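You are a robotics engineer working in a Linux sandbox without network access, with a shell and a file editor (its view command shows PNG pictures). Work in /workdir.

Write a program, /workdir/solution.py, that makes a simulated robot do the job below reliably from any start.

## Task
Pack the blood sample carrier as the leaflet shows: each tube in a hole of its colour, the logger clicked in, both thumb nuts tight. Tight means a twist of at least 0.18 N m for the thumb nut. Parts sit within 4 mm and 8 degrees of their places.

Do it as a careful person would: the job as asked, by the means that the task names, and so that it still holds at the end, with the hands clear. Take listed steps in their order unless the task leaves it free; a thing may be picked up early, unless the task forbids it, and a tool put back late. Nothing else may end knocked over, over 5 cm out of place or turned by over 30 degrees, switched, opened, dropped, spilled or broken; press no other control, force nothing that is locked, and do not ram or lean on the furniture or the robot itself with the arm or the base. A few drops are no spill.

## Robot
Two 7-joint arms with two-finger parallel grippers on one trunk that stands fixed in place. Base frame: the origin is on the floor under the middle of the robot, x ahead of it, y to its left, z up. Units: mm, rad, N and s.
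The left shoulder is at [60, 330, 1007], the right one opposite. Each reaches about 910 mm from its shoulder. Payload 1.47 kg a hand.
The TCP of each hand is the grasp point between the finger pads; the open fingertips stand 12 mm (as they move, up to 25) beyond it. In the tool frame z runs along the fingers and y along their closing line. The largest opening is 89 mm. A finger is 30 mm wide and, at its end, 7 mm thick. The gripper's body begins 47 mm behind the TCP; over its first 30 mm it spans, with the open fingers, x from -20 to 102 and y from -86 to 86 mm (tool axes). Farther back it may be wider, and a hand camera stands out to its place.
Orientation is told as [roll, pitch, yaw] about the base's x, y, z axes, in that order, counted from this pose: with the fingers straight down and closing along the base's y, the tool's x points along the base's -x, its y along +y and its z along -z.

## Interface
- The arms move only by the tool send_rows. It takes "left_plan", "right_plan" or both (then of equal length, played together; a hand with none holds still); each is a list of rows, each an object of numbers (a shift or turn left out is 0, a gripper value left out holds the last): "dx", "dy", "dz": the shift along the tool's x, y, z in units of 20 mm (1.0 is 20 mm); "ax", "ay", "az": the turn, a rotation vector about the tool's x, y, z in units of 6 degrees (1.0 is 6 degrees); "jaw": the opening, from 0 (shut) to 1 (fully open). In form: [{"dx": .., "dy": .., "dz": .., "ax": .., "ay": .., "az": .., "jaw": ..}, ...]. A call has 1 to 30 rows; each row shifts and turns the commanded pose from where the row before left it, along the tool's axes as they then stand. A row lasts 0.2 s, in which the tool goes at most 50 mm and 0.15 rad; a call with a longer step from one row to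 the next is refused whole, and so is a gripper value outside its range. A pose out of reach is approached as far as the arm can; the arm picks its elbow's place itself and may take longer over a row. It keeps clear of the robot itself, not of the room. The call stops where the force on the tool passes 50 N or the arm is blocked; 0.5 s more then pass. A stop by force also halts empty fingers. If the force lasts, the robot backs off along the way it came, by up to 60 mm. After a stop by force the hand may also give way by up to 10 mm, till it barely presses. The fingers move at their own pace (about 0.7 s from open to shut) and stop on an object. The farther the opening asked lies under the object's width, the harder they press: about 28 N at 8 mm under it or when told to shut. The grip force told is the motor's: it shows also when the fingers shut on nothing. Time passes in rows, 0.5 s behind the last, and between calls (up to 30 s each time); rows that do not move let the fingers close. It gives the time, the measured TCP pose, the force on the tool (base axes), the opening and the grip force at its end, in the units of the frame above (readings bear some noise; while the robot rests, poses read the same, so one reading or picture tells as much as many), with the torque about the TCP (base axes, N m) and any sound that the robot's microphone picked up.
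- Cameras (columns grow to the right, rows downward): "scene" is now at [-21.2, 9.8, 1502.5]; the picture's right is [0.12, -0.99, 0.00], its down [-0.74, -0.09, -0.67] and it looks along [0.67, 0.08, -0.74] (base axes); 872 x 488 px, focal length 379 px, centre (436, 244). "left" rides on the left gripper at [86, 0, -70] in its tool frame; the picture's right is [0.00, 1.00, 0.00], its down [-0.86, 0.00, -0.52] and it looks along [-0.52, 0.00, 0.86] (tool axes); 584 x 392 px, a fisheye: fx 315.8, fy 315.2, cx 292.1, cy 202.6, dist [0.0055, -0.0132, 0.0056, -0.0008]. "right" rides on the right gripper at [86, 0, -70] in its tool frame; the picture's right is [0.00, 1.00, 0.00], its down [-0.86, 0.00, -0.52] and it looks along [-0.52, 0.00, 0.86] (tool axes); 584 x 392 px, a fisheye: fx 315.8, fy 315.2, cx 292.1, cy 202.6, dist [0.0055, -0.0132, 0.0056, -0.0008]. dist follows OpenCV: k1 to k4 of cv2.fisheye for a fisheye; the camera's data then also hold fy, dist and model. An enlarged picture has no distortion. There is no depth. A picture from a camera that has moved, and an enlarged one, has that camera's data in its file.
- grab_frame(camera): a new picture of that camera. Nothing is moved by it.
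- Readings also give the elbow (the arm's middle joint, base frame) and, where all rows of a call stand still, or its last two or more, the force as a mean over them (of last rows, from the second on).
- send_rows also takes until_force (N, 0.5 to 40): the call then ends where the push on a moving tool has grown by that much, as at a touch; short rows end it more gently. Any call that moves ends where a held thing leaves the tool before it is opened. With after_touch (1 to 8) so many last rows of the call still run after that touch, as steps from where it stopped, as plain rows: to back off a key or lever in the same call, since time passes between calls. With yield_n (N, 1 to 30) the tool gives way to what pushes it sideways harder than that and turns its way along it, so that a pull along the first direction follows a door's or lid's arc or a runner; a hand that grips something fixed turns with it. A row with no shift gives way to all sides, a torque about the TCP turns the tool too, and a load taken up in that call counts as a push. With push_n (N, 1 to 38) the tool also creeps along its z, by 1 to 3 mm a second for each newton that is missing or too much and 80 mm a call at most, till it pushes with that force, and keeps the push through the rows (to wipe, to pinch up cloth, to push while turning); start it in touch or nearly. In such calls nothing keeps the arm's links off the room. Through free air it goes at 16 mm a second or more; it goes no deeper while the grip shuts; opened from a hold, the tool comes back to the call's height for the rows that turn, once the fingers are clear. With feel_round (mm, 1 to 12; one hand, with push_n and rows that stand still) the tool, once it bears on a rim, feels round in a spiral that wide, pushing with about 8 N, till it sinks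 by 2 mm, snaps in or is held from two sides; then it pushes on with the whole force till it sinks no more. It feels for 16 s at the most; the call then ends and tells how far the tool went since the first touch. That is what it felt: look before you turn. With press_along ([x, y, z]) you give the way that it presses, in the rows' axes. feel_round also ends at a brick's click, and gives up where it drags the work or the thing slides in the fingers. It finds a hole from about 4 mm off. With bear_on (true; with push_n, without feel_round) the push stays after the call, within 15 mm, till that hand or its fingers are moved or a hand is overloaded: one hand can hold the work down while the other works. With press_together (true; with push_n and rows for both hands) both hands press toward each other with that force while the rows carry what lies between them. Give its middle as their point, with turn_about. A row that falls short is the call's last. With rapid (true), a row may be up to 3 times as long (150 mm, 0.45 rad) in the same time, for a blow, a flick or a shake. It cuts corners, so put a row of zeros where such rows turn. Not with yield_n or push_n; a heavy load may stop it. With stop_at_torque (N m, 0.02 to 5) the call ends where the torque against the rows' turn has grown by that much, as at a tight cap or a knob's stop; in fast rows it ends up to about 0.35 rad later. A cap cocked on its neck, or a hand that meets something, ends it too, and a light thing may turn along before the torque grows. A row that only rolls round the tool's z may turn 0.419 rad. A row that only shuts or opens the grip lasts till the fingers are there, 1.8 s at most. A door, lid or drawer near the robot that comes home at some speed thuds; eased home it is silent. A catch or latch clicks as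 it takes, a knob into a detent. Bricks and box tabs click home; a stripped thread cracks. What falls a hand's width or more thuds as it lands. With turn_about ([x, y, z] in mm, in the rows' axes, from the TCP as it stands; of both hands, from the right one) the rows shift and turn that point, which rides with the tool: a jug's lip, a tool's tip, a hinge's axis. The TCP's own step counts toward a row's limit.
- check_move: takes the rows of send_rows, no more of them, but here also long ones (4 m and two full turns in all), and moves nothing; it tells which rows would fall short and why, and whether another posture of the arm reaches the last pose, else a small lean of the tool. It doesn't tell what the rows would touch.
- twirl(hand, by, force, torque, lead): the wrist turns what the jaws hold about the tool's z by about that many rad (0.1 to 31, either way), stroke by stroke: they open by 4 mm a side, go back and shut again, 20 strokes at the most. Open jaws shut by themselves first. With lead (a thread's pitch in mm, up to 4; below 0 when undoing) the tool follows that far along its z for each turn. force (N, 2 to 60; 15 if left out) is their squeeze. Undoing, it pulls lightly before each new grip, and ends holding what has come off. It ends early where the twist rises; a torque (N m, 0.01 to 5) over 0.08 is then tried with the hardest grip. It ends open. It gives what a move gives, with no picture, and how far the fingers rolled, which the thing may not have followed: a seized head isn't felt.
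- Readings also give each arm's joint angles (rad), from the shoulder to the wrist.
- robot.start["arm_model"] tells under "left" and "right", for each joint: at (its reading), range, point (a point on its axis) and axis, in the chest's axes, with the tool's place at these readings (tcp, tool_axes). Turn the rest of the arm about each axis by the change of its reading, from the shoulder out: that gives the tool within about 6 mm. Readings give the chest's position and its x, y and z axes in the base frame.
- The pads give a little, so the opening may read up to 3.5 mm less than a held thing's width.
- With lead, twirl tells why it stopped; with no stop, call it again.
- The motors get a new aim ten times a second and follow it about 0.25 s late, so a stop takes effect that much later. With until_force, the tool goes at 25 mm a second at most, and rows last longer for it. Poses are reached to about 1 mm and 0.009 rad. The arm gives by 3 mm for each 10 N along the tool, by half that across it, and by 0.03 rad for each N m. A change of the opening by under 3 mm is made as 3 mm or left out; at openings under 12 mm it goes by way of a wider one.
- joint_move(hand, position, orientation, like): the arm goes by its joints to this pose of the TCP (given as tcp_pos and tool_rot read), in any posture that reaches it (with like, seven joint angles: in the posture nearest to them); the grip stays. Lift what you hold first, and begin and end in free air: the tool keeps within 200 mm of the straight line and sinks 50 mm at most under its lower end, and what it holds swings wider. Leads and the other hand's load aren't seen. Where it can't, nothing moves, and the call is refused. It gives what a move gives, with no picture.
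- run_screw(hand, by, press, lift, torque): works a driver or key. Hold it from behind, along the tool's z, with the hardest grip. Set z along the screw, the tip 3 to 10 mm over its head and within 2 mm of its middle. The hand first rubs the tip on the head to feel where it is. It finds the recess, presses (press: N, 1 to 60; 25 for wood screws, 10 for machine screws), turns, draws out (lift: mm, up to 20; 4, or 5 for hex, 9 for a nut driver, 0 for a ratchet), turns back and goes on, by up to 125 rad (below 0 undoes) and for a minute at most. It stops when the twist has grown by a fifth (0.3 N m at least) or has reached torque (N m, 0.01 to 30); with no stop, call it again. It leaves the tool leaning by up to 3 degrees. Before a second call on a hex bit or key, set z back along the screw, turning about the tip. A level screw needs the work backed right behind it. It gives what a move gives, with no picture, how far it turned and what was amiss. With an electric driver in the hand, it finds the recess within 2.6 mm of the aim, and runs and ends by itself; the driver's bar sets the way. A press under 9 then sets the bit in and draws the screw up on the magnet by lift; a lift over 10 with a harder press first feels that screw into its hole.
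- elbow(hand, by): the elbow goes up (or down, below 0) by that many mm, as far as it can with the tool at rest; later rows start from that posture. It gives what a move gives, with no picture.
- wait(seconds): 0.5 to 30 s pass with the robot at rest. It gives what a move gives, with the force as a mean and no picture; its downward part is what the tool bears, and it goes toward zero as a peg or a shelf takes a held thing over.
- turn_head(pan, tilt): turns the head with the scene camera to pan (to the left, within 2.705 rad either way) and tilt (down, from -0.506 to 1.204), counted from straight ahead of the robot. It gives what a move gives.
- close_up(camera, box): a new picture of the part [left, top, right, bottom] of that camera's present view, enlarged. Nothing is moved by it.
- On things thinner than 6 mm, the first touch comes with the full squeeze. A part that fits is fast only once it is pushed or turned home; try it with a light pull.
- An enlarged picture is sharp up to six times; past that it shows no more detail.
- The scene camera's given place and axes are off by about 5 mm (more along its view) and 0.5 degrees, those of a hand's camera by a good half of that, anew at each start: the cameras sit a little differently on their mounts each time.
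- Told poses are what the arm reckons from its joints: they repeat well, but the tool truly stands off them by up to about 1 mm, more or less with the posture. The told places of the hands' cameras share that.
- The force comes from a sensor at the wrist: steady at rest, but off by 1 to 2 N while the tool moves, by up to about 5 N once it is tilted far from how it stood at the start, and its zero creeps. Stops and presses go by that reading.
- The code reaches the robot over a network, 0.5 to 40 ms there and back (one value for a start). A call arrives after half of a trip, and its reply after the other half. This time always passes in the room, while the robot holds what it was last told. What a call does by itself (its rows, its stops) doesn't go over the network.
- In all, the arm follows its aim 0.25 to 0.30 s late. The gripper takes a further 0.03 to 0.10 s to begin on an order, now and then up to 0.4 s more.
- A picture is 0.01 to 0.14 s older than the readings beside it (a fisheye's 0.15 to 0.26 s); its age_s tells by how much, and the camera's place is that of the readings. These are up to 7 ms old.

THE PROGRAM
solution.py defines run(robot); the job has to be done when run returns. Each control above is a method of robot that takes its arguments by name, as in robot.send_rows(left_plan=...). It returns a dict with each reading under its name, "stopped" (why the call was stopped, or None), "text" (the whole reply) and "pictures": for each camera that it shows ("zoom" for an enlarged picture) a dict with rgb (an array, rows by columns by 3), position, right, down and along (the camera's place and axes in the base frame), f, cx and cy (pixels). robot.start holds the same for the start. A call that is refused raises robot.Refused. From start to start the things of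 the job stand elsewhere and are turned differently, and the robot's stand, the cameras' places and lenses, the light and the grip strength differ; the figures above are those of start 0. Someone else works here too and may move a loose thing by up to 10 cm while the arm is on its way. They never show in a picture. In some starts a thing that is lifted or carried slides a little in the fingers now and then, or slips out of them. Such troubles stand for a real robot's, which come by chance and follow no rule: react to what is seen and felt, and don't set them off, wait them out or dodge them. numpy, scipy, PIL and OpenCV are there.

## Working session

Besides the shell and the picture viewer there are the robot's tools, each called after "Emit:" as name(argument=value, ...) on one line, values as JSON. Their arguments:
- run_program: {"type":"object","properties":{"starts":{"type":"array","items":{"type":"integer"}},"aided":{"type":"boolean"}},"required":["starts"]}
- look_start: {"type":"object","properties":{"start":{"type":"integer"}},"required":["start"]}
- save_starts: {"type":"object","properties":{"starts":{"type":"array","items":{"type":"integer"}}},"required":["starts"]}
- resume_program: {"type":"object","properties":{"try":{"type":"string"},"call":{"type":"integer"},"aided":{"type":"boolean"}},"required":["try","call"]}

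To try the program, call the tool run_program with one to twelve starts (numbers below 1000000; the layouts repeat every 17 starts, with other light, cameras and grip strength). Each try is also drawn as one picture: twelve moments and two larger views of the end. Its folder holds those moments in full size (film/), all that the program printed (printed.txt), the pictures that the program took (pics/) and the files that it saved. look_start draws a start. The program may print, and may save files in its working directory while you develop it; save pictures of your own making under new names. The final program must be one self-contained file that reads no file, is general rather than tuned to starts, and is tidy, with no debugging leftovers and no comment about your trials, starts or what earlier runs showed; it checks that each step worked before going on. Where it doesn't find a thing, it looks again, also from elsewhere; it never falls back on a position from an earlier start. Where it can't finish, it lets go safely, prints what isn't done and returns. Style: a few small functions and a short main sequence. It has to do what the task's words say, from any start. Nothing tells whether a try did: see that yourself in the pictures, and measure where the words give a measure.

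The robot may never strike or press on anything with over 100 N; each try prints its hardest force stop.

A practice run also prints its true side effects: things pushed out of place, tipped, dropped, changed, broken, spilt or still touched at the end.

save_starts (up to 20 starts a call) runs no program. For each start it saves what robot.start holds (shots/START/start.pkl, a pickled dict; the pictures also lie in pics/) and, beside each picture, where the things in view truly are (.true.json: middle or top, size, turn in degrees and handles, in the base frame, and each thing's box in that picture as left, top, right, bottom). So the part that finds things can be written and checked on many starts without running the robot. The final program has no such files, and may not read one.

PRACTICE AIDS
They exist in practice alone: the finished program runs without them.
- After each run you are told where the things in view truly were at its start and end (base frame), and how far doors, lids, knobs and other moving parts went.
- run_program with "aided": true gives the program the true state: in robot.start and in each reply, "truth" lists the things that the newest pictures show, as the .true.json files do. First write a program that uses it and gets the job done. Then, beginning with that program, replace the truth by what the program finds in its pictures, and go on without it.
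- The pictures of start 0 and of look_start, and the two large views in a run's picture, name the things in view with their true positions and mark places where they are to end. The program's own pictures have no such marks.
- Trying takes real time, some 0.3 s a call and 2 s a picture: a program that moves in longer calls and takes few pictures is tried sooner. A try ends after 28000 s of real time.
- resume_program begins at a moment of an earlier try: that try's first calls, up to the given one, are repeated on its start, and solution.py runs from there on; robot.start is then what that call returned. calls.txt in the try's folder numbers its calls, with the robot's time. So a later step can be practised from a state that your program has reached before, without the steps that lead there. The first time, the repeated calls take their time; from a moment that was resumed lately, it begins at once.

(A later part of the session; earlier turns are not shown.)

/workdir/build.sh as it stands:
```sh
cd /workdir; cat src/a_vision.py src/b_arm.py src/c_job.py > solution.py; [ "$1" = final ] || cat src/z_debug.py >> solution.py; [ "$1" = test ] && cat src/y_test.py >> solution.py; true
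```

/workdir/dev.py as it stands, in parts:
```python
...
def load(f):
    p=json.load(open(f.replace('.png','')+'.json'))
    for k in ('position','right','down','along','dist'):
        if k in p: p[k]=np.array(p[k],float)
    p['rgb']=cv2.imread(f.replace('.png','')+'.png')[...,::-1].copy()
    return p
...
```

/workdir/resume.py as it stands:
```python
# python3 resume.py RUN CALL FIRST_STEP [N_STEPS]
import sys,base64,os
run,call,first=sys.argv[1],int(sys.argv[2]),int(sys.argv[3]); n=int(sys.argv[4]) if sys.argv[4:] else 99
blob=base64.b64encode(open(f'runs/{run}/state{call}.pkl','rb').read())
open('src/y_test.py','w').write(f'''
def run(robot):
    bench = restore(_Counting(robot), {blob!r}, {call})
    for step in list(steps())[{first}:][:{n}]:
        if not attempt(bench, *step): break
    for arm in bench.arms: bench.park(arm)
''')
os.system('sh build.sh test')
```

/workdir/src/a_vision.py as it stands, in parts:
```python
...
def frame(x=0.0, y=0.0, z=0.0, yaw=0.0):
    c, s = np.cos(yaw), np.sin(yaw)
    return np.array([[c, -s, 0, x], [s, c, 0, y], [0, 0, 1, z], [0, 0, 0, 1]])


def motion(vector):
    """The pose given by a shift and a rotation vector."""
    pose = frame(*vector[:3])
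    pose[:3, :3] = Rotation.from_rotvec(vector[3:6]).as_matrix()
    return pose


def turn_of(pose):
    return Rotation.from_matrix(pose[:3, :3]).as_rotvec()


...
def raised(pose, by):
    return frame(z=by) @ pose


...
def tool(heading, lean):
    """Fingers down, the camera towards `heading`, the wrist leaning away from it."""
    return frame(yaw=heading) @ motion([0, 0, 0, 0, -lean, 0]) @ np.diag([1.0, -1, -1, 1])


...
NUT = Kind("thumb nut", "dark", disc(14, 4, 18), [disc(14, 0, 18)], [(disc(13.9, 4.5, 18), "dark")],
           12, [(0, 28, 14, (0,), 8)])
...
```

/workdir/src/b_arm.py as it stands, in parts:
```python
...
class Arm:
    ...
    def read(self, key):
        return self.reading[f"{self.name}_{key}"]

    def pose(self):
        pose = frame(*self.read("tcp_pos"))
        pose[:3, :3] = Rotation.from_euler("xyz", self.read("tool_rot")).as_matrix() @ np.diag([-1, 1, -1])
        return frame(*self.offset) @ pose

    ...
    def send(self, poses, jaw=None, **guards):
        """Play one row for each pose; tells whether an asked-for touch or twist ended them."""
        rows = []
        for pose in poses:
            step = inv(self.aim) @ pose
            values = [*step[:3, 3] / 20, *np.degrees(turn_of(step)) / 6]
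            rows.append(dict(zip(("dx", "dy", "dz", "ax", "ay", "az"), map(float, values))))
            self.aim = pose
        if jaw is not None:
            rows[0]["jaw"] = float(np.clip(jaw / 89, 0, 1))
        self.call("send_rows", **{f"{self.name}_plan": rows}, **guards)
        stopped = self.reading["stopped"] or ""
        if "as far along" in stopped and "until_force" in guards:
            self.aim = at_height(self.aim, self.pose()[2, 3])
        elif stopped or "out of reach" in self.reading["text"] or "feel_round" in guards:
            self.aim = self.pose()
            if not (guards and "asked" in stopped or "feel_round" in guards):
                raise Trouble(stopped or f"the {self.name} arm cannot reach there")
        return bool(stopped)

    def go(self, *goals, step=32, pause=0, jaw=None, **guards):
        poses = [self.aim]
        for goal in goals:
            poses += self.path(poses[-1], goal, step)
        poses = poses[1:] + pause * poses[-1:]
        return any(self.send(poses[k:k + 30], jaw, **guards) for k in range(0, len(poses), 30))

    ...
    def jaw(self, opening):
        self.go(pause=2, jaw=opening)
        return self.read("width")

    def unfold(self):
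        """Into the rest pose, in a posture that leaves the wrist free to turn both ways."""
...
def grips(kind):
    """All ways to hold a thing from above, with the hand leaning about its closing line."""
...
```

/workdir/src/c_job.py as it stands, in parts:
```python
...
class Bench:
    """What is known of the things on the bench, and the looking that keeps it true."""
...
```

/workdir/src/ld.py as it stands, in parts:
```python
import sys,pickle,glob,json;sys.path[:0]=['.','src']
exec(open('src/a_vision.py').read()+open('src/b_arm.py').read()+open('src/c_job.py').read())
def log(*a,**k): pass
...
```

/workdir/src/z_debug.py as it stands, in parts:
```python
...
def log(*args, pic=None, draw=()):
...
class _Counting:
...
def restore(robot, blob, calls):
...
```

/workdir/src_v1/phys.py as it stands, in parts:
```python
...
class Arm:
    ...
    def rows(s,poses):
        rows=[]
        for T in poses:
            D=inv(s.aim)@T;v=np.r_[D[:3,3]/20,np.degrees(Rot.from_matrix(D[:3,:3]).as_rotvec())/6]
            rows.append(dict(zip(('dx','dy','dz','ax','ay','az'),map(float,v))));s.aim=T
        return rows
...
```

```bash
cd /workdir; cat runs/025_start0/log.txt
```

```text
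start <599.9 300.1 1000.2|179.9 0.1 0.0> [-0.1 0.1 0.2] [-0.002 0.000 -0.002] 8.10 
z0.02 <600.0 300.0 1000.2|179.9 0.1 0.0> [0.0 0.0 0.8] [-0.002 0.000 -0.002] 14.60 
z0.02 <600.0 300.0 1000.2|179.9 0.1 0.0> [0.0 0.0 1.4] [-0.002 0.000 -0.002] 21.10 
z0.02 <600.0 300.0 1000.1|179.9 0.1 0.0> [0.0 0.0 1.9] [-0.002 0.000 -0.002] 27.70 
z0.06 <600.0 300.0 997.2|179.9 0.1 0.0> [0.0 0.0 0.8] [-0.002 0.000 -0.002] 34.20 
z0.06 <600.3 300.1 994.2|179.9 0.1 0.0> [0.3 0.1 -0.4] [-0.002 0.000 -0.002] 40.70 
z0.06 <600.1 300.0 991.1|179.9 0.1 0.0> [0.1 0.0 -1.7] [-0.002 0.000 -0.002] 47.30 
z0.11 <600.1 300.3 988.0|179.9 0.1 0.0> [0.1 0.3 -1.5] [-0.002 0.000 -0.002] 53.80 
z0.11 <600.0 300.4 985.2|179.9 0.1 0.0> [0.0 0.4 -1.0] [-0.002 0.000 -0.002] 60.40 
z0.11 <600.2 300.3 982.1|179.9 0.1 0.0> [0.2 0.3 -0.8] [-0.002 0.000 -0.002] 66.90 
z0.25 <600.0 300.3 975.8|179.9 0.1 0.0> [0.0 0.3 0.4] [-0.002 0.000 -0.002] 73.40 
z0.25 <599.9 300.4 970.6|179.9 0.1 0.0> [-0.1 0.4 2.7] [-0.002 0.000 -0.002] 80.00 
z0.25 <599.8 299.6 964.2|179.9 0.1 0.0> [-0.2 -0.4 3.8] [-0.002 0.000 -0.002] 86.50 
z0.31 <599.5 299.5 955.2|179.9 0.1 0.0> [-0.5 -0.5 4.1] [-0.002 0.000 -0.002] 93.00 
z0.31 <600.1 299.5 946.5|179.9 0.1 0.0> [0.1 -0.5 4.7] [-0.002 0.000 -0.002] 99.60 
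z0.31 <599.7 299.5 936.5|179.9 0.1 0.0> [-0.3 -0.5 4.0] [-0.002 0.000 -0.002] 106.10 
lean <593.7 295.1 970.7|-159.1 -57.8 -32.2> [0.3 0.6 0.4] [-0.003 -0.001 0.002] 108.70 
fwd <593.9 306.5 971.4|159.2 -58.3 32.3> [0.5 1.0 1.1] [0.006 -0.002 0.003] 111.60 
back <594.2 294.8 972.1|-158.7 -57.7 -32.2> [0.8 0.3 1.8] [0.004 0.002 0.003] 114.50 
fwd <594.6 306.5 972.3|159.1 -58.4 32.1> [1.2 1.0 2.0] [0.003 -0.004 0.004] 117.50 
back <595.3 294.4 973.1|-158.8 -58.1 -32.5> [1.9 -0.1 2.8] [-0.000 0.004 -0.001] 120.40 
fwd <595.8 306.2 973.1|159.1 -58.3 32.2> [2.4 0.7 2.8] [0.004 -0.002 0.003] 123.40 
back <596.2 295.5 973.1|-159.0 -57.7 -32.4> [2.8 1.0 2.8] [-0.001 0.002 0.003] 126.30 
fwd <595.9 306.5 973.4|159.1 -58.4 32.5> [2.5 1.0 3.1] [0.007 0.000 0.005] 129.20 
back <596.6 294.5 975.1|-158.8 -58.1 -32.7> [3.2 0.0 4.8] [-0.001 0.005 -0.001] 132.20 
fwd <597.3 306.0 974.6|158.9 -58.6 32.0> [3.9 0.5 4.3] [0.000 -0.004 0.006] 135.10 
jaw <597.4 306.1 974.8|158.9 -58.6 32.0> [4.0 0.6 4.5] [0.000 -0.004 0.006] 136.40 
back <597.5 295.0 975.4|-159.0 -58.1 -32.4> [4.1 0.5 5.1] [-0.003 0.001 -0.001] 139.40 
jaw <597.5 295.0 975.3|-159.0 -58.1 -32.4> [4.1 0.5 5.0] [-0.003 0.001 -0.001] 140.50 
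fwd <597.8 305.2 975.9|158.9 -58.4 32.4> [4.4 -0.3 5.6] [0.003 0.000 0.005] 143.70 
jaw <597.6 305.5 975.8|158.9 -58.4 32.4> [4.2 -0.0 5.5] [0.003 0.000 0.005] 145.00 
back <598.0 294.2 976.1|-158.6 -57.8 -32.5> [4.6 -0.3 5.8] [0.003 0.005 0.002] 148.00 
jaw <598.3 294.7 976.5|-158.6 -57.8 -32.5> [4.9 0.2 6.2] [0.003 0.005 0.002] 149.10 
fwd <598.3 305.9 976.2|159.1 -58.6 32.1> [4.9 0.4 5.9] [0.004 -0.004 0.006] 152.10 
jaw <598.4 306.0 977.5|159.1 -58.5 32.3> [5.0 0.5 7.2] [0.005 -0.002 0.005] 153.20 
back <599.1 294.8 977.1|-158.9 -57.8 -32.2> [5.7 0.3 6.8] [0.001 0.001 0.002] 156.10 
jaw <599.1 294.7 977.2|-158.9 -58.0 -32.3> [5.7 0.2 6.9] [-0.000 0.001 0.000] 157.30 
fwd <599.1 305.5 977.4|159.0 -58.6 32.0> [5.7 -0.0 7.1] [0.002 -0.004 0.006] 160.20 
jaw <599.3 305.6 977.7|159.0 -58.6 32.0> [5.9 0.1 7.4] [0.002 -0.004 0.006] 161.30 
back <599.6 295.2 978.1|-159.0 -57.8 -32.5> [6.2 0.7 7.8] [-0.003 0.003 0.002] 164.30 
jaw <599.6 295.2 978.1|-159.0 -57.8 -32.5> [6.2 0.7 7.8] [-0.003 0.003 0.002] 165.40 
fwd T <599.8 306.0 978.8|159.1 -58.3 32.5> [6.4 0.5 8.5] [0.006 0.001 0.003] 168.30 
back <600.3 295.1 978.8|-158.8 -58.1 -32.5> [6.9 0.6 8.5] [-0.001 0.003 -0.001] 171.30 
fwd T <600.5 305.8 979.5|159.1 -58.2 32.0> [7.1 0.3 9.2] [0.001 -0.004 0.001] 174.20 
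back <601.5 295.0 979.4|-158.9 -57.9 -32.5> [8.1 0.5 9.1] [-0.002 0.003 0.000] 177.10 
fwd T <601.4 305.7 980.6|159.1 -58.5 32.3> [8.0 0.2 10.3] [0.004 -0.002 0.006] 180.10 
back <601.4 294.5 981.1|-158.9 -57.9 -32.4> [8.0 0.0 10.8] [-0.001 0.003 0.001] 183.00 
fwd T <602.0 306.0 981.6|159.0 -58.3 32.2> [8.6 0.5 11.3] [0.003 -0.002 0.003] 185.90 
back <602.1 294.7 981.8|-159.0 -58.3 -32.3> [8.7 0.2 11.5] [-0.003 0.000 -0.003] 188.90 
```

```bash
cd /workdir; cat > src/y_test.py <<'EOF'

def run(robot):
    bench = Bench(robot)
    L, R = bench.arms
    L.unfold()
    L.go(frame(600, 300, 1000) @ tool(0, 0), pause=2)
    def show(tag):
        log(tag, L.pose(), (L.pose() - L.aim)[:3, 3], 1000 * turn_of(inv(L.aim) @ L.pose()), L.reading["t"])
    show("start")
    for d in (0.0004, 0.0007, 0.00124, 0.00216):
        for k in range(3):
            a = L.aim
            L.send([a @ frame(yaw=d * (i + 1)) for i in range(30)])
            show(f"r{d}")
EOF
sh build.sh test
```

```text
(no output)
```

Emit:
run_program(starts=[0])

```text
start 0: the program ran to its end; ended at 86 s after 15 calls; force stops 0; side effects: none; picture: runs/026_start0/film.png
truly, at the start (base frame, mm): sample carrier middle [732.0, 102.0, 803.0], turned -106.0 degrees; white tube rack middle [687.0, 485.0, 761.0], turned 174.0 degrees; carrier lid middle [676.0, -179.0, 796.0], turned -95.0 degrees; purple sample tube middle [694.0, 307.0, 788.0], turned -89.0 degrees; purple sample tube middle [732.0, 268.0, 788.0], turned -89.0 degrees; red sample tube middle [692.0, 387.0, 788.0], turned -39.0 degrees; red sample tube middle [731.0, 348.0, 788.0], turned -39.0 degrees; yellow sample tube middle [694.0, 267.0, 788.0], turned -114.0 degrees; yellow sample tube middle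 [730.0, 388.0, 788.0], turned -114.0 degrees; green sample tube middle [693.0, 347.0, 788.0], turned -64.0 degrees; green sample tube middle [732.0, 308.0, 788.0], turned -64.0 degrees; cool pack middle [790.0, -83.0, 784.0], turned -69.0 degrees; cool pack middle [561.0, -113.0, 784.0], turned 114.0 degrees; temperature logger middle [578.0, 92.0, 782.0], turned -103.0 degrees; thumb nut middle [541.0, -240.0, 749.0], turned 73.0 degrees; thumb nut middle [526.0, 134.0, 749.0], turned -121.0 degrees
truly, at the end (base frame, mm): sample carrier middle [732.0, 102.0, 803.0], turned -106.0 degrees; white tube rack middle [687.0, 485.0, 761.0], turned 174.0 degrees; carrier lid middle [676.0, -179.0, 796.0], turned -95.0 degrees; purple sample tube middle [694.0, 307.0, 788.0], turned -89.0 degrees; purple sample tube middle [732.0, 268.0, 788.0], turned -89.0 degrees; red sample tube middle [692.0, 387.0, 788.0], turned -39.0 degrees; red sample tube middle [731.0, 348.0, 788.0], turned -39.0 degrees; yellow sample tube middle [694.0, 267.0, 788.0], turned -114.0 degrees; yellow sample tube middle [730.0, 388.0, 788.0], turned -114.0 degrees; green sample tube middle [693.0, 347.0, 788.0], turned -64.0 degrees; green sample tube middle [732.0, 308.0, 788.0], turned -64.0 degrees; cool pack middle [790.0, -83.0, 784.0], turned -69.0 degrees; cool pack middle [561.0, -113.0, 784.0], turned 114.0 degrees; temperature logger middle [578.0, 92.0, 782.0], turned -103.0 degrees; thumb nut middle [541.0, -240.0, 749.0], turned 73.0 degrees; thumb nut middle [526.0, 134.0, 749.0], turned -121.0 degrees
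```

```bash
cd /workdir; cat runs/026_start0/log.txt
```

```text
start <600.0 299.7 999.9|180.0 -0.3 0.2> [0.0 -0.3 -0.1] [-0.0 2.0 3.6] 8.00 
r0.0004 <599.9 299.9 999.9|180.0 -1.1 0.2> [-0.1 -0.1 -0.1] [-0.0 2.0 0.6] 14.60 
r0.0004 <599.9 299.9 999.9|180.0 -1.9 0.2> [-0.1 -0.1 -0.1] [0.0 2.0 -3.4] 21.10 
r0.0004 <599.9 299.9 999.9|180.0 -2.7 0.2> [-0.1 -0.1 -0.1] [0.0 2.0 -6.4] 27.60 
r0.0007 <599.9 299.8 999.9|179.9 -4.2 0.2> [-0.1 -0.2 -0.1] [0.0 2.0 -10.4] 34.20 
r0.0007 <599.9 299.8 999.9|179.9 -6.6 0.2> [-0.1 -0.2 -0.1] [0.0 2.0 -4.4] 40.70 
r0.0007 <599.9 299.8 999.9|179.8 -8.2 0.2> [-0.1 -0.2 -0.1] [0.0 2.0 -8.4] 47.20 
r0.00124 <599.9 299.7 999.8|179.6 -11.3 0.2> [-0.1 -0.3 -0.2] [0.0 2.0 -10.6] 53.80 
r0.00124 <599.9 299.7 999.8|179.4 -15.2 0.2> [-0.1 -0.3 -0.2] [0.0 2.0 -4.8] 60.30 
r0.00124 <600.0 299.7 999.8|179.0 -18.4 0.2> [0.0 -0.3 -0.2] [0.0 2.0 -6.0] 66.80 
r0.00216 <600.0 299.7 999.7|178.3 -23.8 0.2> [0.0 -0.3 -0.3] [-2.0 2.0 -9.8] 73.40 
r0.00216 <600.0 299.7 999.7|177.5 -29.2 0.1> [0.0 -0.3 -0.3] [-2.0 2.0 -13.6] 79.90 
r0.00216 <600.0 299.6 999.6|176.5 -34.6 0.1> [0.0 -0.4 -0.4] [-2.0 2.0 -17.4] 86.50 
```

```bash
cd /workdir; python3 - <<'EOF'
import re
p='src/b_arm.py'; s=open(p).read()
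old=s[s.index("            values = [*step[:3, 3] / 20"):s.index("        if jaw is not None:")]
new='''            shift, turn = step[:3, 3].round(1), np.degrees(turn_of(step)).round(2)     # the rows' resolution
            rows.append(dict(zip(("dx", "dy", "dz", "ax", "ay", "az"), map(float, [*shift / 20, *turn / 6]))))
            self.aim = self.aim @ motion([*shift, *np.radians(turn)])
'''
s=s.replace(old,new); open(p,'w').write(s)
EOF
python3 resume.py 024_start49 578 18 2
```

```text
(no output)
```

Emit:
resume_program(try="024_start49", call=578)

```text
start 49: the program ran to its end; ended at 1202 s after 190 calls; force stops 0; side effects: none; picture: runs/027_start49/film.png
truly, at the start (base frame, mm): sample carrier middle [730.0, -60.0, 803.0], turned -107.0 degrees; white tube rack middle [609.0, 286.0, 761.0], turned 86.0 degrees; carrier lid middle [753.0, -349.0, 796.0], turned 170.0 degrees; purple sample tube middle [722.0, 214.0, 788.0], turned -69.0 degrees; purple sample tube middle [772.0, 190.0, 788.0], turned -69.0 degrees; red sample tube middle [693.0, 288.0, 788.0], turned -19.0 degrees; red sample tube middle [743.0, 265.0, 788.0], turned -19.0 degrees; yellow sample tube middle [736.0, 176.0, 788.0], turned -94.0 degrees; yellow sample tube middle [728.0, 302.0, 788.0], turned -94.0 degrees; green sample tube middle [707.0, 251.0, 788.0], turned -44.0 degrees; green sample tube middle [757.0, 227.0, 788.0], turned -44.0 degrees; cool pack middle [589.0, -105.0, 784.0], turned -29.0 degrees; cool pack middle [589.0, -229.0, 784.0], turned -106.0 degrees; temperature logger middle [530.0, 76.0, 782.0], turned -108.0 degrees; thumb nut middle [588.0, -341.0, 749.0], turned 1.0 degrees; thumb nut middle [550.0, -160.0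, 749.0], turned -3.0 degrees
truly, at the end (base frame, mm): sample carrier middle [730.0, -61.0, 803.0], turned -108.0 degrees; white tube rack middle [709.0, -53.0, 773.0], turned -107.0 degrees; carrier lid middle [731.0, -60.0, 822.0], turned -108.0 degrees; purple sample tube middle [711.0, -3.0, 802.0], turned -57.0 degrees; purple sample tube middle [737.0, -12.0, 802.0], turned -114.0 degrees; red sample tube middle [727.0, -42.0, 802.0], turned -42.0 degrees; red sample tube middle [701.0, -34.0, 802.0], turned -57.0 degrees; yellow sample tube middle [718.0, -72.0, 802.0], turned -62.0 degrees; yellow sample tube middle [691.0, -65.0, 802.0], turned -102.0 degrees; green sample tube middle [709.0, -103.0, 802.0], turned -64.0 degrees; green sample tube middle [681.0, -95.0, 802.0], turned -64.0 degrees; cool pack middle [747.0, -121.0, 796.0], turned -108.0 degrees; cool pack middle [779.0, -21.0, 796.0], turned -108.0 degrees; temperature logger middle [763.0, -71.0, 794.0], turned -108.0 degrees; thumb nut middle [701.0, -150.0, 860.0], turned 3.0 degrees; thumb nut middle [759.0, 29.0, 860.0], turned 18.0 degrees
```

```bash
cd /workdir; cut -c1-200 runs/027_start49/log.txt; cat runs/027_start49/printed.txt
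```

```text
##### tighten a thumb nut 578 
stroke left 20.00 19.00 -65.62 
  nut 0.95 1.00 <757.1 29.5 857.0|0.0 -0.0 -17.2> <758.4 29.1 857.0|0.0 -0.0 -17.2> #1
  stroke False 0.23 [0.9 -0.7 0.8] [-1.6, 2.1, 0.2] [1.2 1.6 0.9] [0.3, 2.2, -1.6] 0.02 16.40 27.40 
  stroke False 0.47 [0.9 0.1 0.9] [-4.8, 2.9, 1.2] [1.4 1.4 0.9] [0.2, 2.2, -1.7] 0.02 15.50 27.40 
  stroke False 0.70 [1.8 0.5 1.0] [-0.7, 2.0, 0.1] [1.7 1.8 0.9] [-0.3, 2.3, -1.5] 0.03 16.50 27.70 
  stroke False 0.94 [1.7 -0.5 0.9] [-1.4, 2.1, 0.2] [1.6 1.6 0.6] [0.0, 2.1, -1.8] 0.03 15.90 28.10 
  stroke False 1.17 [0.6 -0.4 0.9] [-2.1, 2.3, 1.5] [1.8 1.3 1.7] [-0.2, 2.0, -0.4] 0.03 15.90 28.10 
  stroke False 1.41 [1.3 0.1 1.1] [-1.5, 2.0, 0.0] [1.7 1.8 0.7] [0.6, 2.1, -1.7] 0.02 16.40 27.70 
  stroke False 1.64 [1.5 0.9 0.4] [-2.2, 2.2, 0.5] [2.3 2.3 1.1] [-1.2, 3.7, -1.1] 0.05 15.80 27.40 
  stroke False 1.88 [1.0 0.6 1.6] [-1.7, 2.2, 0.3] [1.9 2.2 0.7] [-1.8, 3.5, -1.8] 0.05 16.10 27.40 
  stroke False 2.11 [1.3 -0.1 0.9] [-1.0, 2.2, -0.1] [2.4 2.3 0.5] [1.4, 2.5, -1.8] 0.05 17.40 27.70 
  stroke False 2.35 [1.6 -0.3 0.9] [-1.6, 2.1, 0.1] [2.2 2.4 1.3] [1.1, 2.8, -1.4] 0.04 16.20 28.10 
  stroke False 2.58 [2.2 0.5 0.2] [-0.8, 2.4, 0.0] [2.0 2.2 0.5] [1.9, 2.8, -1.6] 0.01 16.30 28.10 
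  stroke False 2.82 [1.4 0.7 1.6] [-0.6, 0.0, 0.2] [2.2 1.8 1.3] [2.1, 1.7, -1.6] -0.01 16.10 27.70 
  stroke False 3.05 [1.0 1.2 0.7] [-0.5, 0.4, 0.2] [2.2 2.5 1.2] [0.7, 2.8, -1.6] 0.05 16.80 26.60 
  stroke False 3.29 [1.4 -0.6 -0.1] [-0.1, -0.4, 0.0] [2.4 2.1 1.4] [1.4, 2.8, -1.7] 0.05 15.70 27.70 
  stroke False 3.52 [1.4 -0.2 1.0] [-0.7, 0.1, -0.1] [2.2 2.5 0.6] [1.9, 2.4, -1.4] 0.04 16.30 27.70 
  stroke False 3.76 [1.1 -0.4 1.5] [-0.2, -0.4, 0.2] [2.1 2.6 1.1] [-0.1, 3.5, -1.6] 0.03 16.50 28.10 
  stroke False 3.99 [1.2 1.0 0.3] [-0.9, 0.2, -0.2] [2.1 2.6 1.1] [1.5, 3.2, -1.6] 0.03 16.30 28.10 
  stroke False 4.22 [1.2 0.7 0.3] [-1.5, 0.5, 0.0] [2.4 2.0 0.6] [1.2, 2.2, -1.7] 0.02 15.70 27.40 
  stroke False 4.46 [1.2 -0.3 0.3] [-1.4, 2.0, 0.4] [2.0 2.3 1.0] [0.9, 2.0, -1.6] 0.01 15.90 27.40 
  stroke False 4.69 [1.3 -0.4 0.7] [-1.2, 2.2, 0.3] [1.9 2.3 1.0] [0.2, 2.7, -1.6] 0.04 15.80 27.70 
  stroke False 4.93 [0.9 0.2 0.8] [-3.4, 0.9, 0.6] [2.4 2.8 0.6] [3.1, 2.1, -1.7] 0.03 16.80 28.10 
  stroke False 5.16 [1.8 0.6 0.5] [-1.5, 2.2, 0.4] [2.4 2.3 0.3] [1.0, 3.4, -1.7] 0.05 16.40 28.10 
  stroke False 5.40 [1.2 0.1 0.4] [-0.4, 0.0, 0.0] [2.3 2.6 0.6] [1.6, 2.3, -1.7] -0.01 16.20 27.70 
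  stroke False 5.63 [0.9 0.2 0.4] [0.2, -0.3, 1.5] [2.0 2.7 1.9] [0.0, 2.8, 0.1] 0.02 16.20 27.40 
  stroke False 5.87 [1.3 0.2 0.2] [0.0, 0.1, -0.2] [2.1 2.5 0.6] [2.8, 2.0, -1.6] 0.02 15.70 27.40 
   >> 977.80 ['stopped in row 8 (left hand): the torque grew by the amount asked; the commanded pose is now the measured one'] 
  stroke True 5.99 [1.5 0.7 0.3] [-1.1, 2.1, 0.7] [0.000 0.000 0.000] [1.5, 0.7, -1.3] 0.02 16.00 27.40 
   >> 986.10 ['stopped in row 11 (left hand): the torque grew by the amount asked; the commanded pose is now the measured one'] 
  tight -0.17 14.33 [-0.4, 0.9, -0.7] 28.10 stopped in row 11 (left hand): the torque grew by the amount asked; the commanded pose is now the measured one 
##### tighten a thumb nut 700 
stroke right 0.00 107.27 -76.07 
  nut 0.94 1.00 <701.3 -150.2 857.0|0.0 -0.0 12.8> <702.8 -150.5 857.0|0.0 -0.0 12.8> #2
  stroke False 0.51 [-0.9 -0.2 -0.2] [3.2, 1.7, 1.1] [-0.5 0.7 0.0] [3.7, 0.7, 1.6] 0.01 16.80 28.10 
  stroke False 1.02 [-1.6 0.6 -0.8] [3.7, 1.0, 0.3] [-1.0 0.8 -1.1] [-0.1, 0.3, 0.4] -0.01 16.60 28.10 
  stroke False 1.53 [-1.8 0.8 -0.7] [0.1, -0.1, 0.4] [-1.2 0.5 -0.3] [-0.1, -0.3, 0.1] 0.00 16.30 28.10 
  stroke False 2.04 [-1.3 0.3 -1.0] [0.1, -0.2, 0.5] [-1.2 0.7 -0.9] [-0.1, 0.0, 0.3] -0.01 16.50 28.10 
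  stroke False 2.54 [-1.3 0.4 -0.9] [0.2, -0.1, 0.4] [-1.5 1.1 -1.0] [0.8, 1.7, 0.5] 0.01 16.30 27.70 
  stroke False 3.05 [-1.2 0.9 -0.3] [1.1, 2.1, 0.4] [-1.4 0.5 -0.4] [-0.2, 0.2, 0.2] -0.02 15.60 27.40 
  stroke False 3.56 [-1.5 0.3 -0.7] [-0.2, 0.0, 0.4] [-1.5 0.8 -0.1] [-0.2, -0.7, 0.3] -0.04 16.60 27.40 
  stroke False 4.07 [-1.6 0.3 -0.9] [0.3, 0.2, 0.5] [-1.6 0.9 -0.9] [0.4, -0.2, 0.3] -0.03 15.30 27.40 
  stroke False 4.58 [-1.5 0.5 -0.7] [1.1, 1.7, 0.5] [-1.1 0.3 -0.4] [-0.7, -0.5, 0.5] -0.02 15.90 27.40 
  stroke False 5.09 [-0.8 0.3 -0.4] [-0.3, -0.5, 0.8] [-1.2 0.9 -0.3] [0.4, -0.1, 0.6] -0.00 16.60 27.70 
  stroke False 5.60 [-1.2 0.2 0.1] [-0.1, -0.1, 0.4] [-1.8 0.8 -0.5] [0.5, 1.6, 0.4] -0.02 15.90 27.70 
   >> 1179.10 ['stopped in row 24 (right hand): the torque grew by the amount asked; the commanded pose is now the measured one'] 
  stroke True 6.02 [-1.6 -0.1 -0.9] [1.3, 0.6, 0.5] [0.000 0.000 0.000] [-0.4, 0.0, 0.5] -0.07 16.10 27.70 
   >> 1194.40 ['stopped in row 22 (right hand): the torque grew by the amount asked; the commanded pose is now the measured one'] 
  tight -0.08 28.97 [-2.8, -0.2, 0.7] 27.90 stopped in row 22 (right hand): the torque grew by the amount asked; the commanded pose is now the measured one 
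```

```bash
cd /workdir; head -3 runs/027_start49/calls.txt; grep -n " 97[0-9]\.\| 98[0-9]\." runs/027_start49/calls.txt; grep -n " 117[0-9]\.\| 11[89][0-9]\." runs/027_start49/calls.txt; ls runs/027_start49; python3 -c "
import pickle;d=pickle.load(open('shots/0/start.pkl','rb'));print(d.keys())"; grep -rh "mean force" runs/*/printed.txt runs/*/log.txt | head -3
```

```text
1 6.6 s send_rows
2 10.2 s send_rows
3 14.7 s joint_move
689:689 970.6 s send_rows
690:690 971.8 s send_rows
691:691 974.7 s send_rows
692:692 975.8 s send_rows
693:693 977.8 s send_rows
694:694 978.9 s send_rows
695:695 980.8 s send_rows
696:696 982.0 s send_rows
697:697 986.1 s send_rows
698:698 987.2 s send_rows
699:699 988.4 s send_rows
700:700 989.3 s send_rows
757:757 1171.6 s send_rows
758:758 1173.2 s send_rows
759:759 1179.1 s send_rows
760:760 1180.2 s send_rows
761:761 1185.2 s send_rows
762:762 1186.3 s send_rows
763:763 1194.4 s send_rows
764:764 1195.7 s send_rows
765:765 1197.2 s send_rows
766:766 1198.2 s send_rows
767:767 1198.9 s send_rows
calls.txt
film
film.png
log.txt
o001.jpg
o001.pkl
o002.jpg
o002.pkl
pics
printed.txt
solution.py
state578.pkl
state700.pkl
dict_keys(['stopped', 'text', 't', 'left_tcp_pos', 'left_tool_rot', 'left_ft_force', 'left_moment', 'left_width', 'left_grip_force', 'left_joint angles', 'left_elbow', 'right_tcp_pos', 'right_tool_rot', 'right_ft_force', 'right_moment', 'right_width', 'right_grip_force', 'right_joint angles', 'right_elbow', 'chest position', 'chest axes', 'head pan, tilt', 'pictures', 'arm_model'])
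   >> send_rows None ['left_mean force: [0.15, -0.21, 0.5]', 'right_mean force: [0.2, -0.19, 0.09]', "left joints allow a turn about the tool's z of: [1.396, -4.712]"]
   >> send_rows None ['left_mean force: [0.19, -0.16, 0.79]', 'right_mean force: [0.26, -0.33, -0.04]', "left joints allow a turn about the tool's z of: [2.094, -5.411]"]
   >> send_rows None ['left_mean force: [0.15, -0.29, -0.59]', 'right_mean force: [0.39, -0.01, -0.19]', "left joints allow a turn about the tool's z of: [2.269, -4.712]"]
```

```bash
cd /workdir; cat > /tmp/t.py <<'EOF'
import sys,base64,os
blob=base64.b64encode(open('runs/027_start49/state578.pkl','rb').read())
open('src/y_test.py','w').write(f'''
def run(robot):
    bench = restore(_Counting(robot), {blob!r}, 578)
    arm = max(bench.arms, key=lambda a: a.read("grip_force"))
    arm.aim = arm.pose()
    lean = np.degrees(np.arccos(-arm.aim[2, 2]))
    grip = min(grips(NUT), key=lambda g: abs(np.degrees(np.arccos(-g.pose[2, 2])) - lean) + 100 * (g.pose[0, 2] < -0.01))
    centre = arm.pose() @ inv(grip.pose)
    axis = centre[:3, 3]
    log(arm.name, lean, centre)
    def twist():
        lever = (arm.pose()[:3, 3] - axis) / 1000
        return (arm.read("moment") + np.cross(lever, arm.read("ft_force")))[2]
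    for k in range(26):
        arm.send([centre @ frame(yaw=-0.035 * k) @ grip.pose] * 3)
        ts = [twist()]
        for _ in range(3):
            arm.send([arm.aim]); ts.append(twist())
        log(k, np.degrees(turn_of(inv(centre) @ arm.pose() @ inv(grip.pose))[2]), np.mean(ts), np.array(ts) * 100, np.array(arm.read("moment")) * 100, arm.read("ft_force"), arm.read("width"))
    arm.jaw(40)
    arm.go(raised(arm.aim, 50))
''')
os.system('sh build.sh test')
EOF
python3 /tmp/t.py
```

```text
(no output)
```

Emit:
resume_program(try="027_start49", call=696)

```text
start 49: the program ran to its end; ended at 1070 s after 106 calls; force stops 0; side effects: none; picture: runs/028_start49/film.png
truly, at the start (base frame, mm): sample carrier middle [730.0, -60.0, 803.0], turned -107.0 degrees; white tube rack middle [609.0, 286.0, 761.0], turned 86.0 degrees; carrier lid middle [753.0, -349.0, 796.0], turned 170.0 degrees; purple sample tube middle [722.0, 214.0, 788.0], turned -69.0 degrees; purple sample tube middle [772.0, 190.0, 788.0], turned -69.0 degrees; red sample tube middle [693.0, 288.0, 788.0], turned -19.0 degrees; red sample tube middle [743.0, 265.0, 788.0], turned -19.0 degrees; yellow sample tube middle [736.0, 176.0, 788.0], turned -94.0 degrees; yellow sample tube middle [728.0, 302.0, 788.0], turned -94.0 degrees; green sample tube middle [707.0, 251.0, 788.0], turned -44.0 degrees; green sample tube middle [757.0, 227.0, 788.0], turned -44.0 degrees; cool pack middle [589.0, -105.0, 784.0], turned -29.0 degrees; cool pack middle [589.0, -229.0, 784.0], turned -106.0 degrees; temperature logger middle [530.0, 76.0, 782.0], turned -108.0 degrees; thumb nut middle [588.0, -341.0, 749.0], turned 1.0 degrees; thumb nut middle [550.0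, -160.0, 749.0], turned -3.0 degrees
truly, at the end (base frame, mm): sample carrier middle [731.0, -60.0, 803.0], turned -108.0 degrees; white tube rack middle [710.0, -53.0, 773.0], turned -107.0 degrees; carrier lid middle [732.0, -60.0, 822.0], turned -108.0 degrees; purple sample tube middle [711.0, -3.0, 802.0], turned -57.0 degrees; purple sample tube middle [738.0, -11.0, 802.0], turned -114.0 degrees; red sample tube middle [728.0, -42.0, 802.0], turned -42.0 degrees; red sample tube middle [702.0, -34.0, 802.0], turned -56.0 degrees; yellow sample tube middle [718.0, -72.0, 802.0], turned -62.0 degrees; yellow sample tube middle [692.0, -65.0, 802.0], turned -102.0 degrees; green sample tube middle [710.0, -103.0, 802.0], turned -64.0 degrees; green sample tube middle [682.0, -95.0, 802.0], turned -63.0 degrees; cool pack middle [748.0, -121.0, 796.0], turned -108.0 degrees; cool pack middle [779.0, -20.0, 796.0], turned -108.0 degrees; temperature logger middle [763.0, -71.0, 794.0], turned -108.0 degrees; thumb nut middle [703.0, -150.0, 866.0], turned 21.0 degrees; thumb nut middle [759.0, 29.0, 860.0], turned 2.0 degrees
```

Emit:
resume_program(try="027_start49", call=762)

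```text
start 49: the program ran to its end; ended at 1273 s after 106 calls; force stops 0; side effects: none; picture: runs/029_start49/film.png
truly, at the start (base frame, mm): sample carrier middle [730.0, -60.0, 803.0], turned -107.0 degrees; white tube rack middle [609.0, 286.0, 761.0], turned 86.0 degrees; carrier lid middle [753.0, -349.0, 796.0], turned 170.0 degrees; purple sample tube middle [722.0, 214.0, 788.0], turned -69.0 degrees; purple sample tube middle [772.0, 190.0, 788.0], turned -69.0 degrees; red sample tube middle [693.0, 288.0, 788.0], turned -19.0 degrees; red sample tube middle [743.0, 265.0, 788.0], turned -19.0 degrees; yellow sample tube middle [736.0, 176.0, 788.0], turned -94.0 degrees; yellow sample tube middle [728.0, 302.0, 788.0], turned -94.0 degrees; green sample tube middle [707.0, 251.0, 788.0], turned -44.0 degrees; green sample tube middle [757.0, 227.0, 788.0], turned -44.0 degrees; cool pack middle [589.0, -105.0, 784.0], turned -29.0 degrees; cool pack middle [589.0, -229.0, 784.0], turned -106.0 degrees; temperature logger middle [530.0, 76.0, 782.0], turned -108.0 degrees; thumb nut middle [588.0, -341.0, 749.0], turned 1.0 degrees; thumb nut middle [550.0, -160.0, 749.0], turned -3.0 degrees
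truly, at the end (base frame, mm): sample carrier middle [731.0, -61.0, 803.0], turned -108.0 degrees; white tube rack middle [710.0, -54.0, 773.0], turned -107.0 degrees; carrier lid middle [732.0, -60.0, 822.0], turned -108.0 degrees; purple sample tube middle [711.0, -3.0, 802.0], turned -57.0 degrees; purple sample tube middle [738.0, -12.0, 802.0], turned -114.0 degrees; red sample tube middle [728.0, -42.0, 802.0], turned -42.0 degrees; red sample tube middle [702.0, -34.0, 802.0], turned -56.0 degrees; yellow sample tube middle [718.0, -73.0, 802.0], turned -62.0 degrees; yellow sample tube middle [692.0, -65.0, 802.0], turned -102.0 degrees; green sample tube middle [710.0, -103.0, 802.0], turned -64.0 degrees; green sample tube middle [682.0, -95.0, 802.0], turned -64.0 degrees; cool pack middle [748.0, -121.0, 796.0], turned -108.0 degrees; cool pack middle [779.0, -21.0, 796.0], turned -108.0 degrees; temperature logger middle [763.0, -71.0, 794.0], turned -108.0 degrees; thumb nut middle [702.0, -150.0, 860.0], turned -12.0 degrees; thumb nut middle [760.0, 29.0, 860.0], turned 19.0 degrees
```

```bash
cd /workdir; cat runs/028*/log.txt runs/029*/log.txt
```

```text
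left 19.83 <754.4 28.8 850.8|-0.2 0.1 19.1> 
0 -0.04 0.00 [1.7 -0.4 0.8 -0.3] [-4.0 -2.0 0.0] [-2.5, -0.3, 0.2] 28.10 
1 -1.91 0.01 [10.1 -0.6 -0.3 -3.3] [15.0 -4.0 -4.0] [0.1, -1.1, -0.1] 27.70 
2 -3.89 0.04 [7.0 2.0 6.5 -0.2] [24.0 -7.0 -1.0] [1.8, -1.0, -0.3] 27.70 
3 -5.88 -0.02 [-2.4 -4.8 -0.3 -0.8] [6.0 -5.0 0.0] [-1.9, 1.0, -0.1] 27.70 
4 -7.88 0.08 [14.0 7.7 4.4 4.7] [1.0 -1.0 5.0] [-1.5, 0.4, 0.3] 27.40 
5 -9.89 0.10 [12.5 8.1 8.2 12.3] [11.0 -1.0 13.0] [-1.9, 1.1, 0.5] 27.40 
6 -11.82 0.12 [15.0 13.7 11.6 7.1] [21.0 -2.0 7.0] [0.5, -0.2, -0.5] 27.40 
7 -13.83 0.10 [24.1 12.7 -1.3 5.6] [6.0 -13.0 6.0] [-0.6, 0.6, -0.4] 27.40 
8 -15.72 0.15 [16.0 19.4 11.4 14.3] [-3.0 -3.0 16.0] [-1.2, 2.9, -0.1] 27.40 
9 -17.65 0.20 [23.5 22.5 14.4 17.7] [23.0 -5.0 19.0] [-1.2, 2.3, -0.7] 27.40 
10 -19.66 0.18 [27.8 19.2 13.1 10.4] [7.0 3.0 12.0] [-0.4, 2.7, -0.7] 26.60 
11 -21.63 0.20 [26.3 19.4 23.2 10.7] [21.0 -17.0 12.0] [-0.2, 2.2, -0.8] 27.40 
12 -23.63 0.19 [30.5 16.7 12.5 16.4] [-5.0 -7.0 18.0] [-0.3, 2.8, -0.9] 27.40 
13 -25.71 0.22 [37.5 16.4 11.8 23.3] [0.0 2.0 25.0] [-1.8, 3.7, -0.4] 27.40 
14 -27.70 0.18 [29.2 17.4 11.9 13.7] [23.0 -7.0 15.0] [0.0, 2.3, -0.9] 27.40 
15 -29.55 0.24 [32.9 26.3 15.8 19.9] [22.0 -13.0 21.0] [-0.8, 2.4, -0.7] 27.40 
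16 -31.79 0.22 [29.1 29.9 15.7 14.7] [12.0 -8.0 16.0] [-1.6, 3.1, -0.7] 27.40 
17 -33.55 0.26 [37.9 24.5 22.6 18.5] [9.0 8.0 20.0] [-1.2, 3.5, -0.7] 27.40 
18 -35.66 0.22 [32.9 14.7 23.6 15.6] [30.0 -6.0 17.0] [-0.8, 3.3, -0.7] 27.70 
19 -37.84 0.15 [24.4 12.7 15.5 8.6] [21.0 -12.0 10.0] [0.3, 2.7, -1.3] 27.70 
20 -39.56 0.26 [35.2 25.2 20.6 22.5] [19.0 -14.0 24.0] [0.3, 2.9, -1.2] 27.70 
21 -41.64 0.18 [22.3 17.2 15.3 19.0] [1.0 8.0 21.0] [0.4, 3.7, -1.3] 28.10 
22 -43.63 0.18 [20.4 19.8 17.4 12.6] [36.0 -18.0 14.0] [0.4, 2.7, -1.3] 28.10 
23 -45.81 0.14 [21.2 13.2 15.4 6.3] [33.0 -13.0 8.0] [0.6, 3.1, -1.3] 28.10 
24 -47.58 0.19 [25.4 21.3 21.2 8.4] [22.0 -5.0 10.0] [0.9, 2.6, -1.3] 28.10 
25 -49.70 0.11 [17.0 10.2 9.4 5.9] [19.0 -4.0 8.0] [1.6, 3.0, -1.4] 28.10 
right 0.23 <701.5 -151.2 851.4|-0.2 0.2 107.6> 
0 0.00 -0.01 [-1.0 -2.0 -1.0 -1.0] [-4.0 4.0 -1.0] [-4.1, -1.7, 1.7] 28.10 
1 -1.95 0.03 [3.0 3.0 2.0 3.0] [4.0 -2.0 3.0] [-3.5, -1.5, 1.2] 28.10 
2 -4.01 0.03 [5.0 4.0 2.0 1.0] [-3.0 -4.0 1.0] [-4.2, -2.3, 1.2] 28.10 
3 -6.13 0.02 [6.0 -0.0 3.0 1.0] [2.0 -8.0 1.0] [-3.5, -1.3, 1.1] 28.10 
4 -8.02 0.03 [6.0 2.0 1.0 2.0] [-1.0 -6.0 2.0] [-4.6, -2.4, 1.5] 28.10 
5 -10.14 0.04 [8.0 4.0 3.0 1.0] [2.0 -8.0 1.0] [-4.4, -2.4, 1.7] 27.70 
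6 -12.15 0.04 [7.0 4.1 4.1 2.1] [-1.0 7.0 2.0] [-5.1, -1.7, 2.1] 27.70 
7 -14.15 0.04 [7.0 3.9 5.0 2.0] [-10.0 22.0 2.0] [-2.8, -0.9, 1.4] 27.70 
8 -16.27 -0.00 [1.0 1.0 -1.0 -2.0] [-11.0 6.0 -2.0] [-3.3, -0.6, 0.7] 27.40 
9 -18.05 0.05 [8.0 6.0 4.0 3.0] [-8.0 18.0 3.0] [-3.6, -0.3, 1.6] 27.40 
10 -19.94 0.06 [11.0 6.0 5.0 4.0] [5.0 -6.0 4.0] [-5.6, -2.3, 1.5] 27.40 
11 -22.06 0.05 [11.9 9.9 0.9 -1.1] [-9.0 20.0 -1.0] [-4.3, -1.7, 1.7] 27.40 
12 -24.12 0.09 [15.0 7.0 6.0 6.0] [-2.0 10.0 6.0] [-4.9, -2.2, 1.9] 27.40 
13 -26.01 0.09 [11.0 9.0 8.0 7.0] [-5.0 9.0 7.0] [-2.9, -0.3, 0.4] 27.40 
14 -28.02 0.12 [14.0 15.0 10.0 8.9] [-11.0 -5.0 9.0] [-5.8, -2.2, 1.4] 27.40 
15 -30.25 0.11 [15.0 11.0 10.0 8.0] [-19.0 -11.0 8.0] [-5.4, -0.7, 1.0] 26.60 
16 -31.97 0.13 [21.0 12.0 10.0 10.0] [-7.0 -18.0 10.0] [-4.6, -0.5, 0.4] 26.60 
17 -34.15 0.13 [18.0 14.0 12.0 8.0] [-13.0 -12.0 8.0] [-4.7, -1.5, 0.2] 27.40 
18 -36.21 0.15 [25.1 15.1 13.1 6.1] [-6.0 1.0 6.0] [-3.5, -0.1, 0.6] 27.40 
19 -38.04 0.15 [21.0 16.0 12.0 10.0] [-7.0 12.0 10.0] [-4.1, -0.4, 0.5] 27.40 
20 -39.93 0.18 [26.0 20.0 17.0 8.0] [-9.0 1.0 8.0] [-3.9, -0.5, 0.7] 27.40 
21 -42.11 0.17 [23.1 19.1 6.1 19.1] [-18.0 -13.0 19.0] [-4.0, 0.3, 0.6] 27.40 
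22 -43.89 0.18 [30.1 11.1 19.1 13.1] [-18.0 0.0 13.0] [-3.9, -0.5, 0.5] 27.40 
23 -45.61 0.22 [28.1 20.1 16.1 23.2] [-14.0 5.0 23.0] [-4.3, 0.0, 0.5] 27.40 
24 -48.01 0.22 [31.2 22.2 17.2 18.2] [-10.0 -4.0 18.0] [-4.0, 0.3, 0.3] 27.40 
25 -50.13 0.19 [24.3 20.2 21.3 11.2] [2.0 11.0 11.0] [-4.2, -0.3, 0.3] 27.70 
```

```bash
cd /workdir; cat > src/y_test.py <<'EOF'
def run(robot):
    r = robot.twirl(hand="right", by=3.0, torque=0.18, lead=1.0)
    print(r["text"])
EOF
sh build.sh test
```

```text
(no output)
```

Emit:
resume_program(try="027_start49", call=761)

```text
start 49: the program ran to its end; ended at 1197 s after 1 calls; force stops 0; side effects: none; picture: runs/030_start49/film.png
truly, at the start (base frame, mm): sample carrier middle [730.0, -60.0, 803.0], turned -107.0 degrees; white tube rack middle [609.0, 286.0, 761.0], turned 86.0 degrees; carrier lid middle [753.0, -349.0, 796.0], turned 170.0 degrees; purple sample tube middle [722.0, 214.0, 788.0], turned -69.0 degrees; purple sample tube middle [772.0, 190.0, 788.0], turned -69.0 degrees; red sample tube middle [693.0, 288.0, 788.0], turned -19.0 degrees; red sample tube middle [743.0, 265.0, 788.0], turned -19.0 degrees; yellow sample tube middle [736.0, 176.0, 788.0], turned -94.0 degrees; yellow sample tube middle [728.0, 302.0, 788.0], turned -94.0 degrees; green sample tube middle [707.0, 251.0, 788.0], turned -44.0 degrees; green sample tube middle [757.0, 227.0, 788.0], turned -44.0 degrees; cool pack middle [589.0, -105.0, 784.0], turned -29.0 degrees; cool pack middle [589.0, -229.0, 784.0], turned -106.0 degrees; temperature logger middle [530.0, 76.0, 782.0], turned -108.0 degrees; thumb nut middle [588.0, -341.0, 749.0], turned 1.0 degrees; thumb nut middle [550.0,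 -160.0, 749.0], turned -3.0 degrees
truly, at the end (base frame, mm): sample carrier middle [730.0, -61.0, 803.0], turned -108.0 degrees; white tube rack middle [709.0, -54.0, 773.0], turned -107.0 degrees; carrier lid middle [731.0, -60.0, 822.0], turned -108.0 degrees; purple sample tube middle [711.0, -3.0, 802.0], turned -57.0 degrees; purple sample tube middle [737.0, -12.0, 802.0], turned -114.0 degrees; red sample tube middle [727.0, -42.0, 802.0], turned -42.0 degrees; red sample tube middle [701.0, -34.0, 802.0], turned -57.0 degrees; yellow sample tube middle [718.0, -73.0, 802.0], turned -62.0 degrees; yellow sample tube middle [691.0, -65.0, 802.0], turned -102.0 degrees; green sample tube middle [709.0, -103.0, 802.0], turned -64.0 degrees; green sample tube middle [681.0, -95.0, 802.0], turned -64.0 degrees; cool pack middle [747.0, -121.0, 796.0], turned -108.0 degrees; cool pack middle [779.0, -21.0, 796.0], turned -108.0 degrees; temperature logger middle [763.0, -71.0, 794.0], turned -108.0 degrees; thumb nut middle [701.0, -150.0, 860.0], turned 7.0 degrees; thumb nut middle [759.0, 29.0, 860.0], turned 18.0 degrees
t: 1197.5
left_tcp_pos: [568.0, 498.0, 1098.8]
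left_tool_rot: [0.0, 0.203, -3.135]
left_ft_force: [-0.3, -0.2, -0.9]
left_mean force: [-0.2, -0.42, -0.72]
left_moment: [0.04, -0.07, 0.01]
left_width: 36.4
left_grip_force: 0.0
left_joint angles: [-0.009, 0.04, -0.347, 1.674, 0.087, 1.241, -0.368]
left_elbow: [120.9, 348.0, 1297.9]
right_tcp_pos: [701.3, -150.8, 880.1]
right_tool_rot: [-0.005, 0.0, -1.695]
right_ft_force: [0.0, -0.2, 0.4]
right_mean force: [-0.11, -0.06, 0.48]
right_moment: [0.01, -0.01, -0.01]
right_width: 42.5
right_grip_force: 0.1
right_joint angles: [0.035, 0.82, 0.398, 1.145, -0.302, 1.237, -1.03]
right_elbow: [306.0, -301.0, 1172.2]
chest position: [-0.1, -0.0, 1007.1]
chest axes: [[1.0, 0.0, 0.0], [0.0, 1.0, 0.0], [0.0, 0.0, 1.0]]
head pan, tilt: [0.0, 0.822]
fingers rolled: 0.192
strokes: 2
stopped: the twist at the wrist rose to the torque asked for
```

```bash
cd /workdir; cat runs/030*/printed.txt | cut -c1-300; cat > src/y_test.py <<'EOF'
def run(robot):
    r = robot.twirl(hand="right", by=3.0, torque=0.3, lead=1.0)
    print(r["text"])
EOF
sh build.sh test
```

```text
t: 1197.5
left_tcp_pos: [568.0, 498.0, 1098.8]
left_tool_rot: [0.0, 0.203, -3.135]
left_ft_force: [-0.3, -0.2, -0.9]
left_mean force: [-0.2, -0.42, -0.72]
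left_moment: [0.04, -0.07, 0.01]
left_width: 36.4
left_grip_force: 0.0
left_joint angles: [-0.009, 0.04, -0.347, 1.674, 0.087, 1.241, -0.368]
left_elbow: [120.9, 348.0, 1297.9]
right_tcp_pos: [701.3, -150.8, 880.1]
right_tool_rot: [-0.005, 0.0, -1.695]
right_ft_force: [0.0, -0.2, 0.4]
right_mean force: [-0.11, -0.06, 0.48]
right_moment: [0.01, -0.01, -0.01]
right_width: 42.5
right_grip_force: 0.1
right_joint angles: [0.035, 0.82, 0.398, 1.145, -0.302, 1.237, -1.03]
right_elbow: [306.0, -301.0, 1172.2]
chest position: [-0.1, -0.0, 1007.1]
chest axes: [[1.0, 0.0, 0.0], [0.0, 1.0, 0.0], [0.0, 0.0, 1.0]]
head pan, tilt: [0.0, 0.822]
fingers rolled: 0.192
strokes: 2
stopped: the twist at the wrist rose to the torque asked for
```

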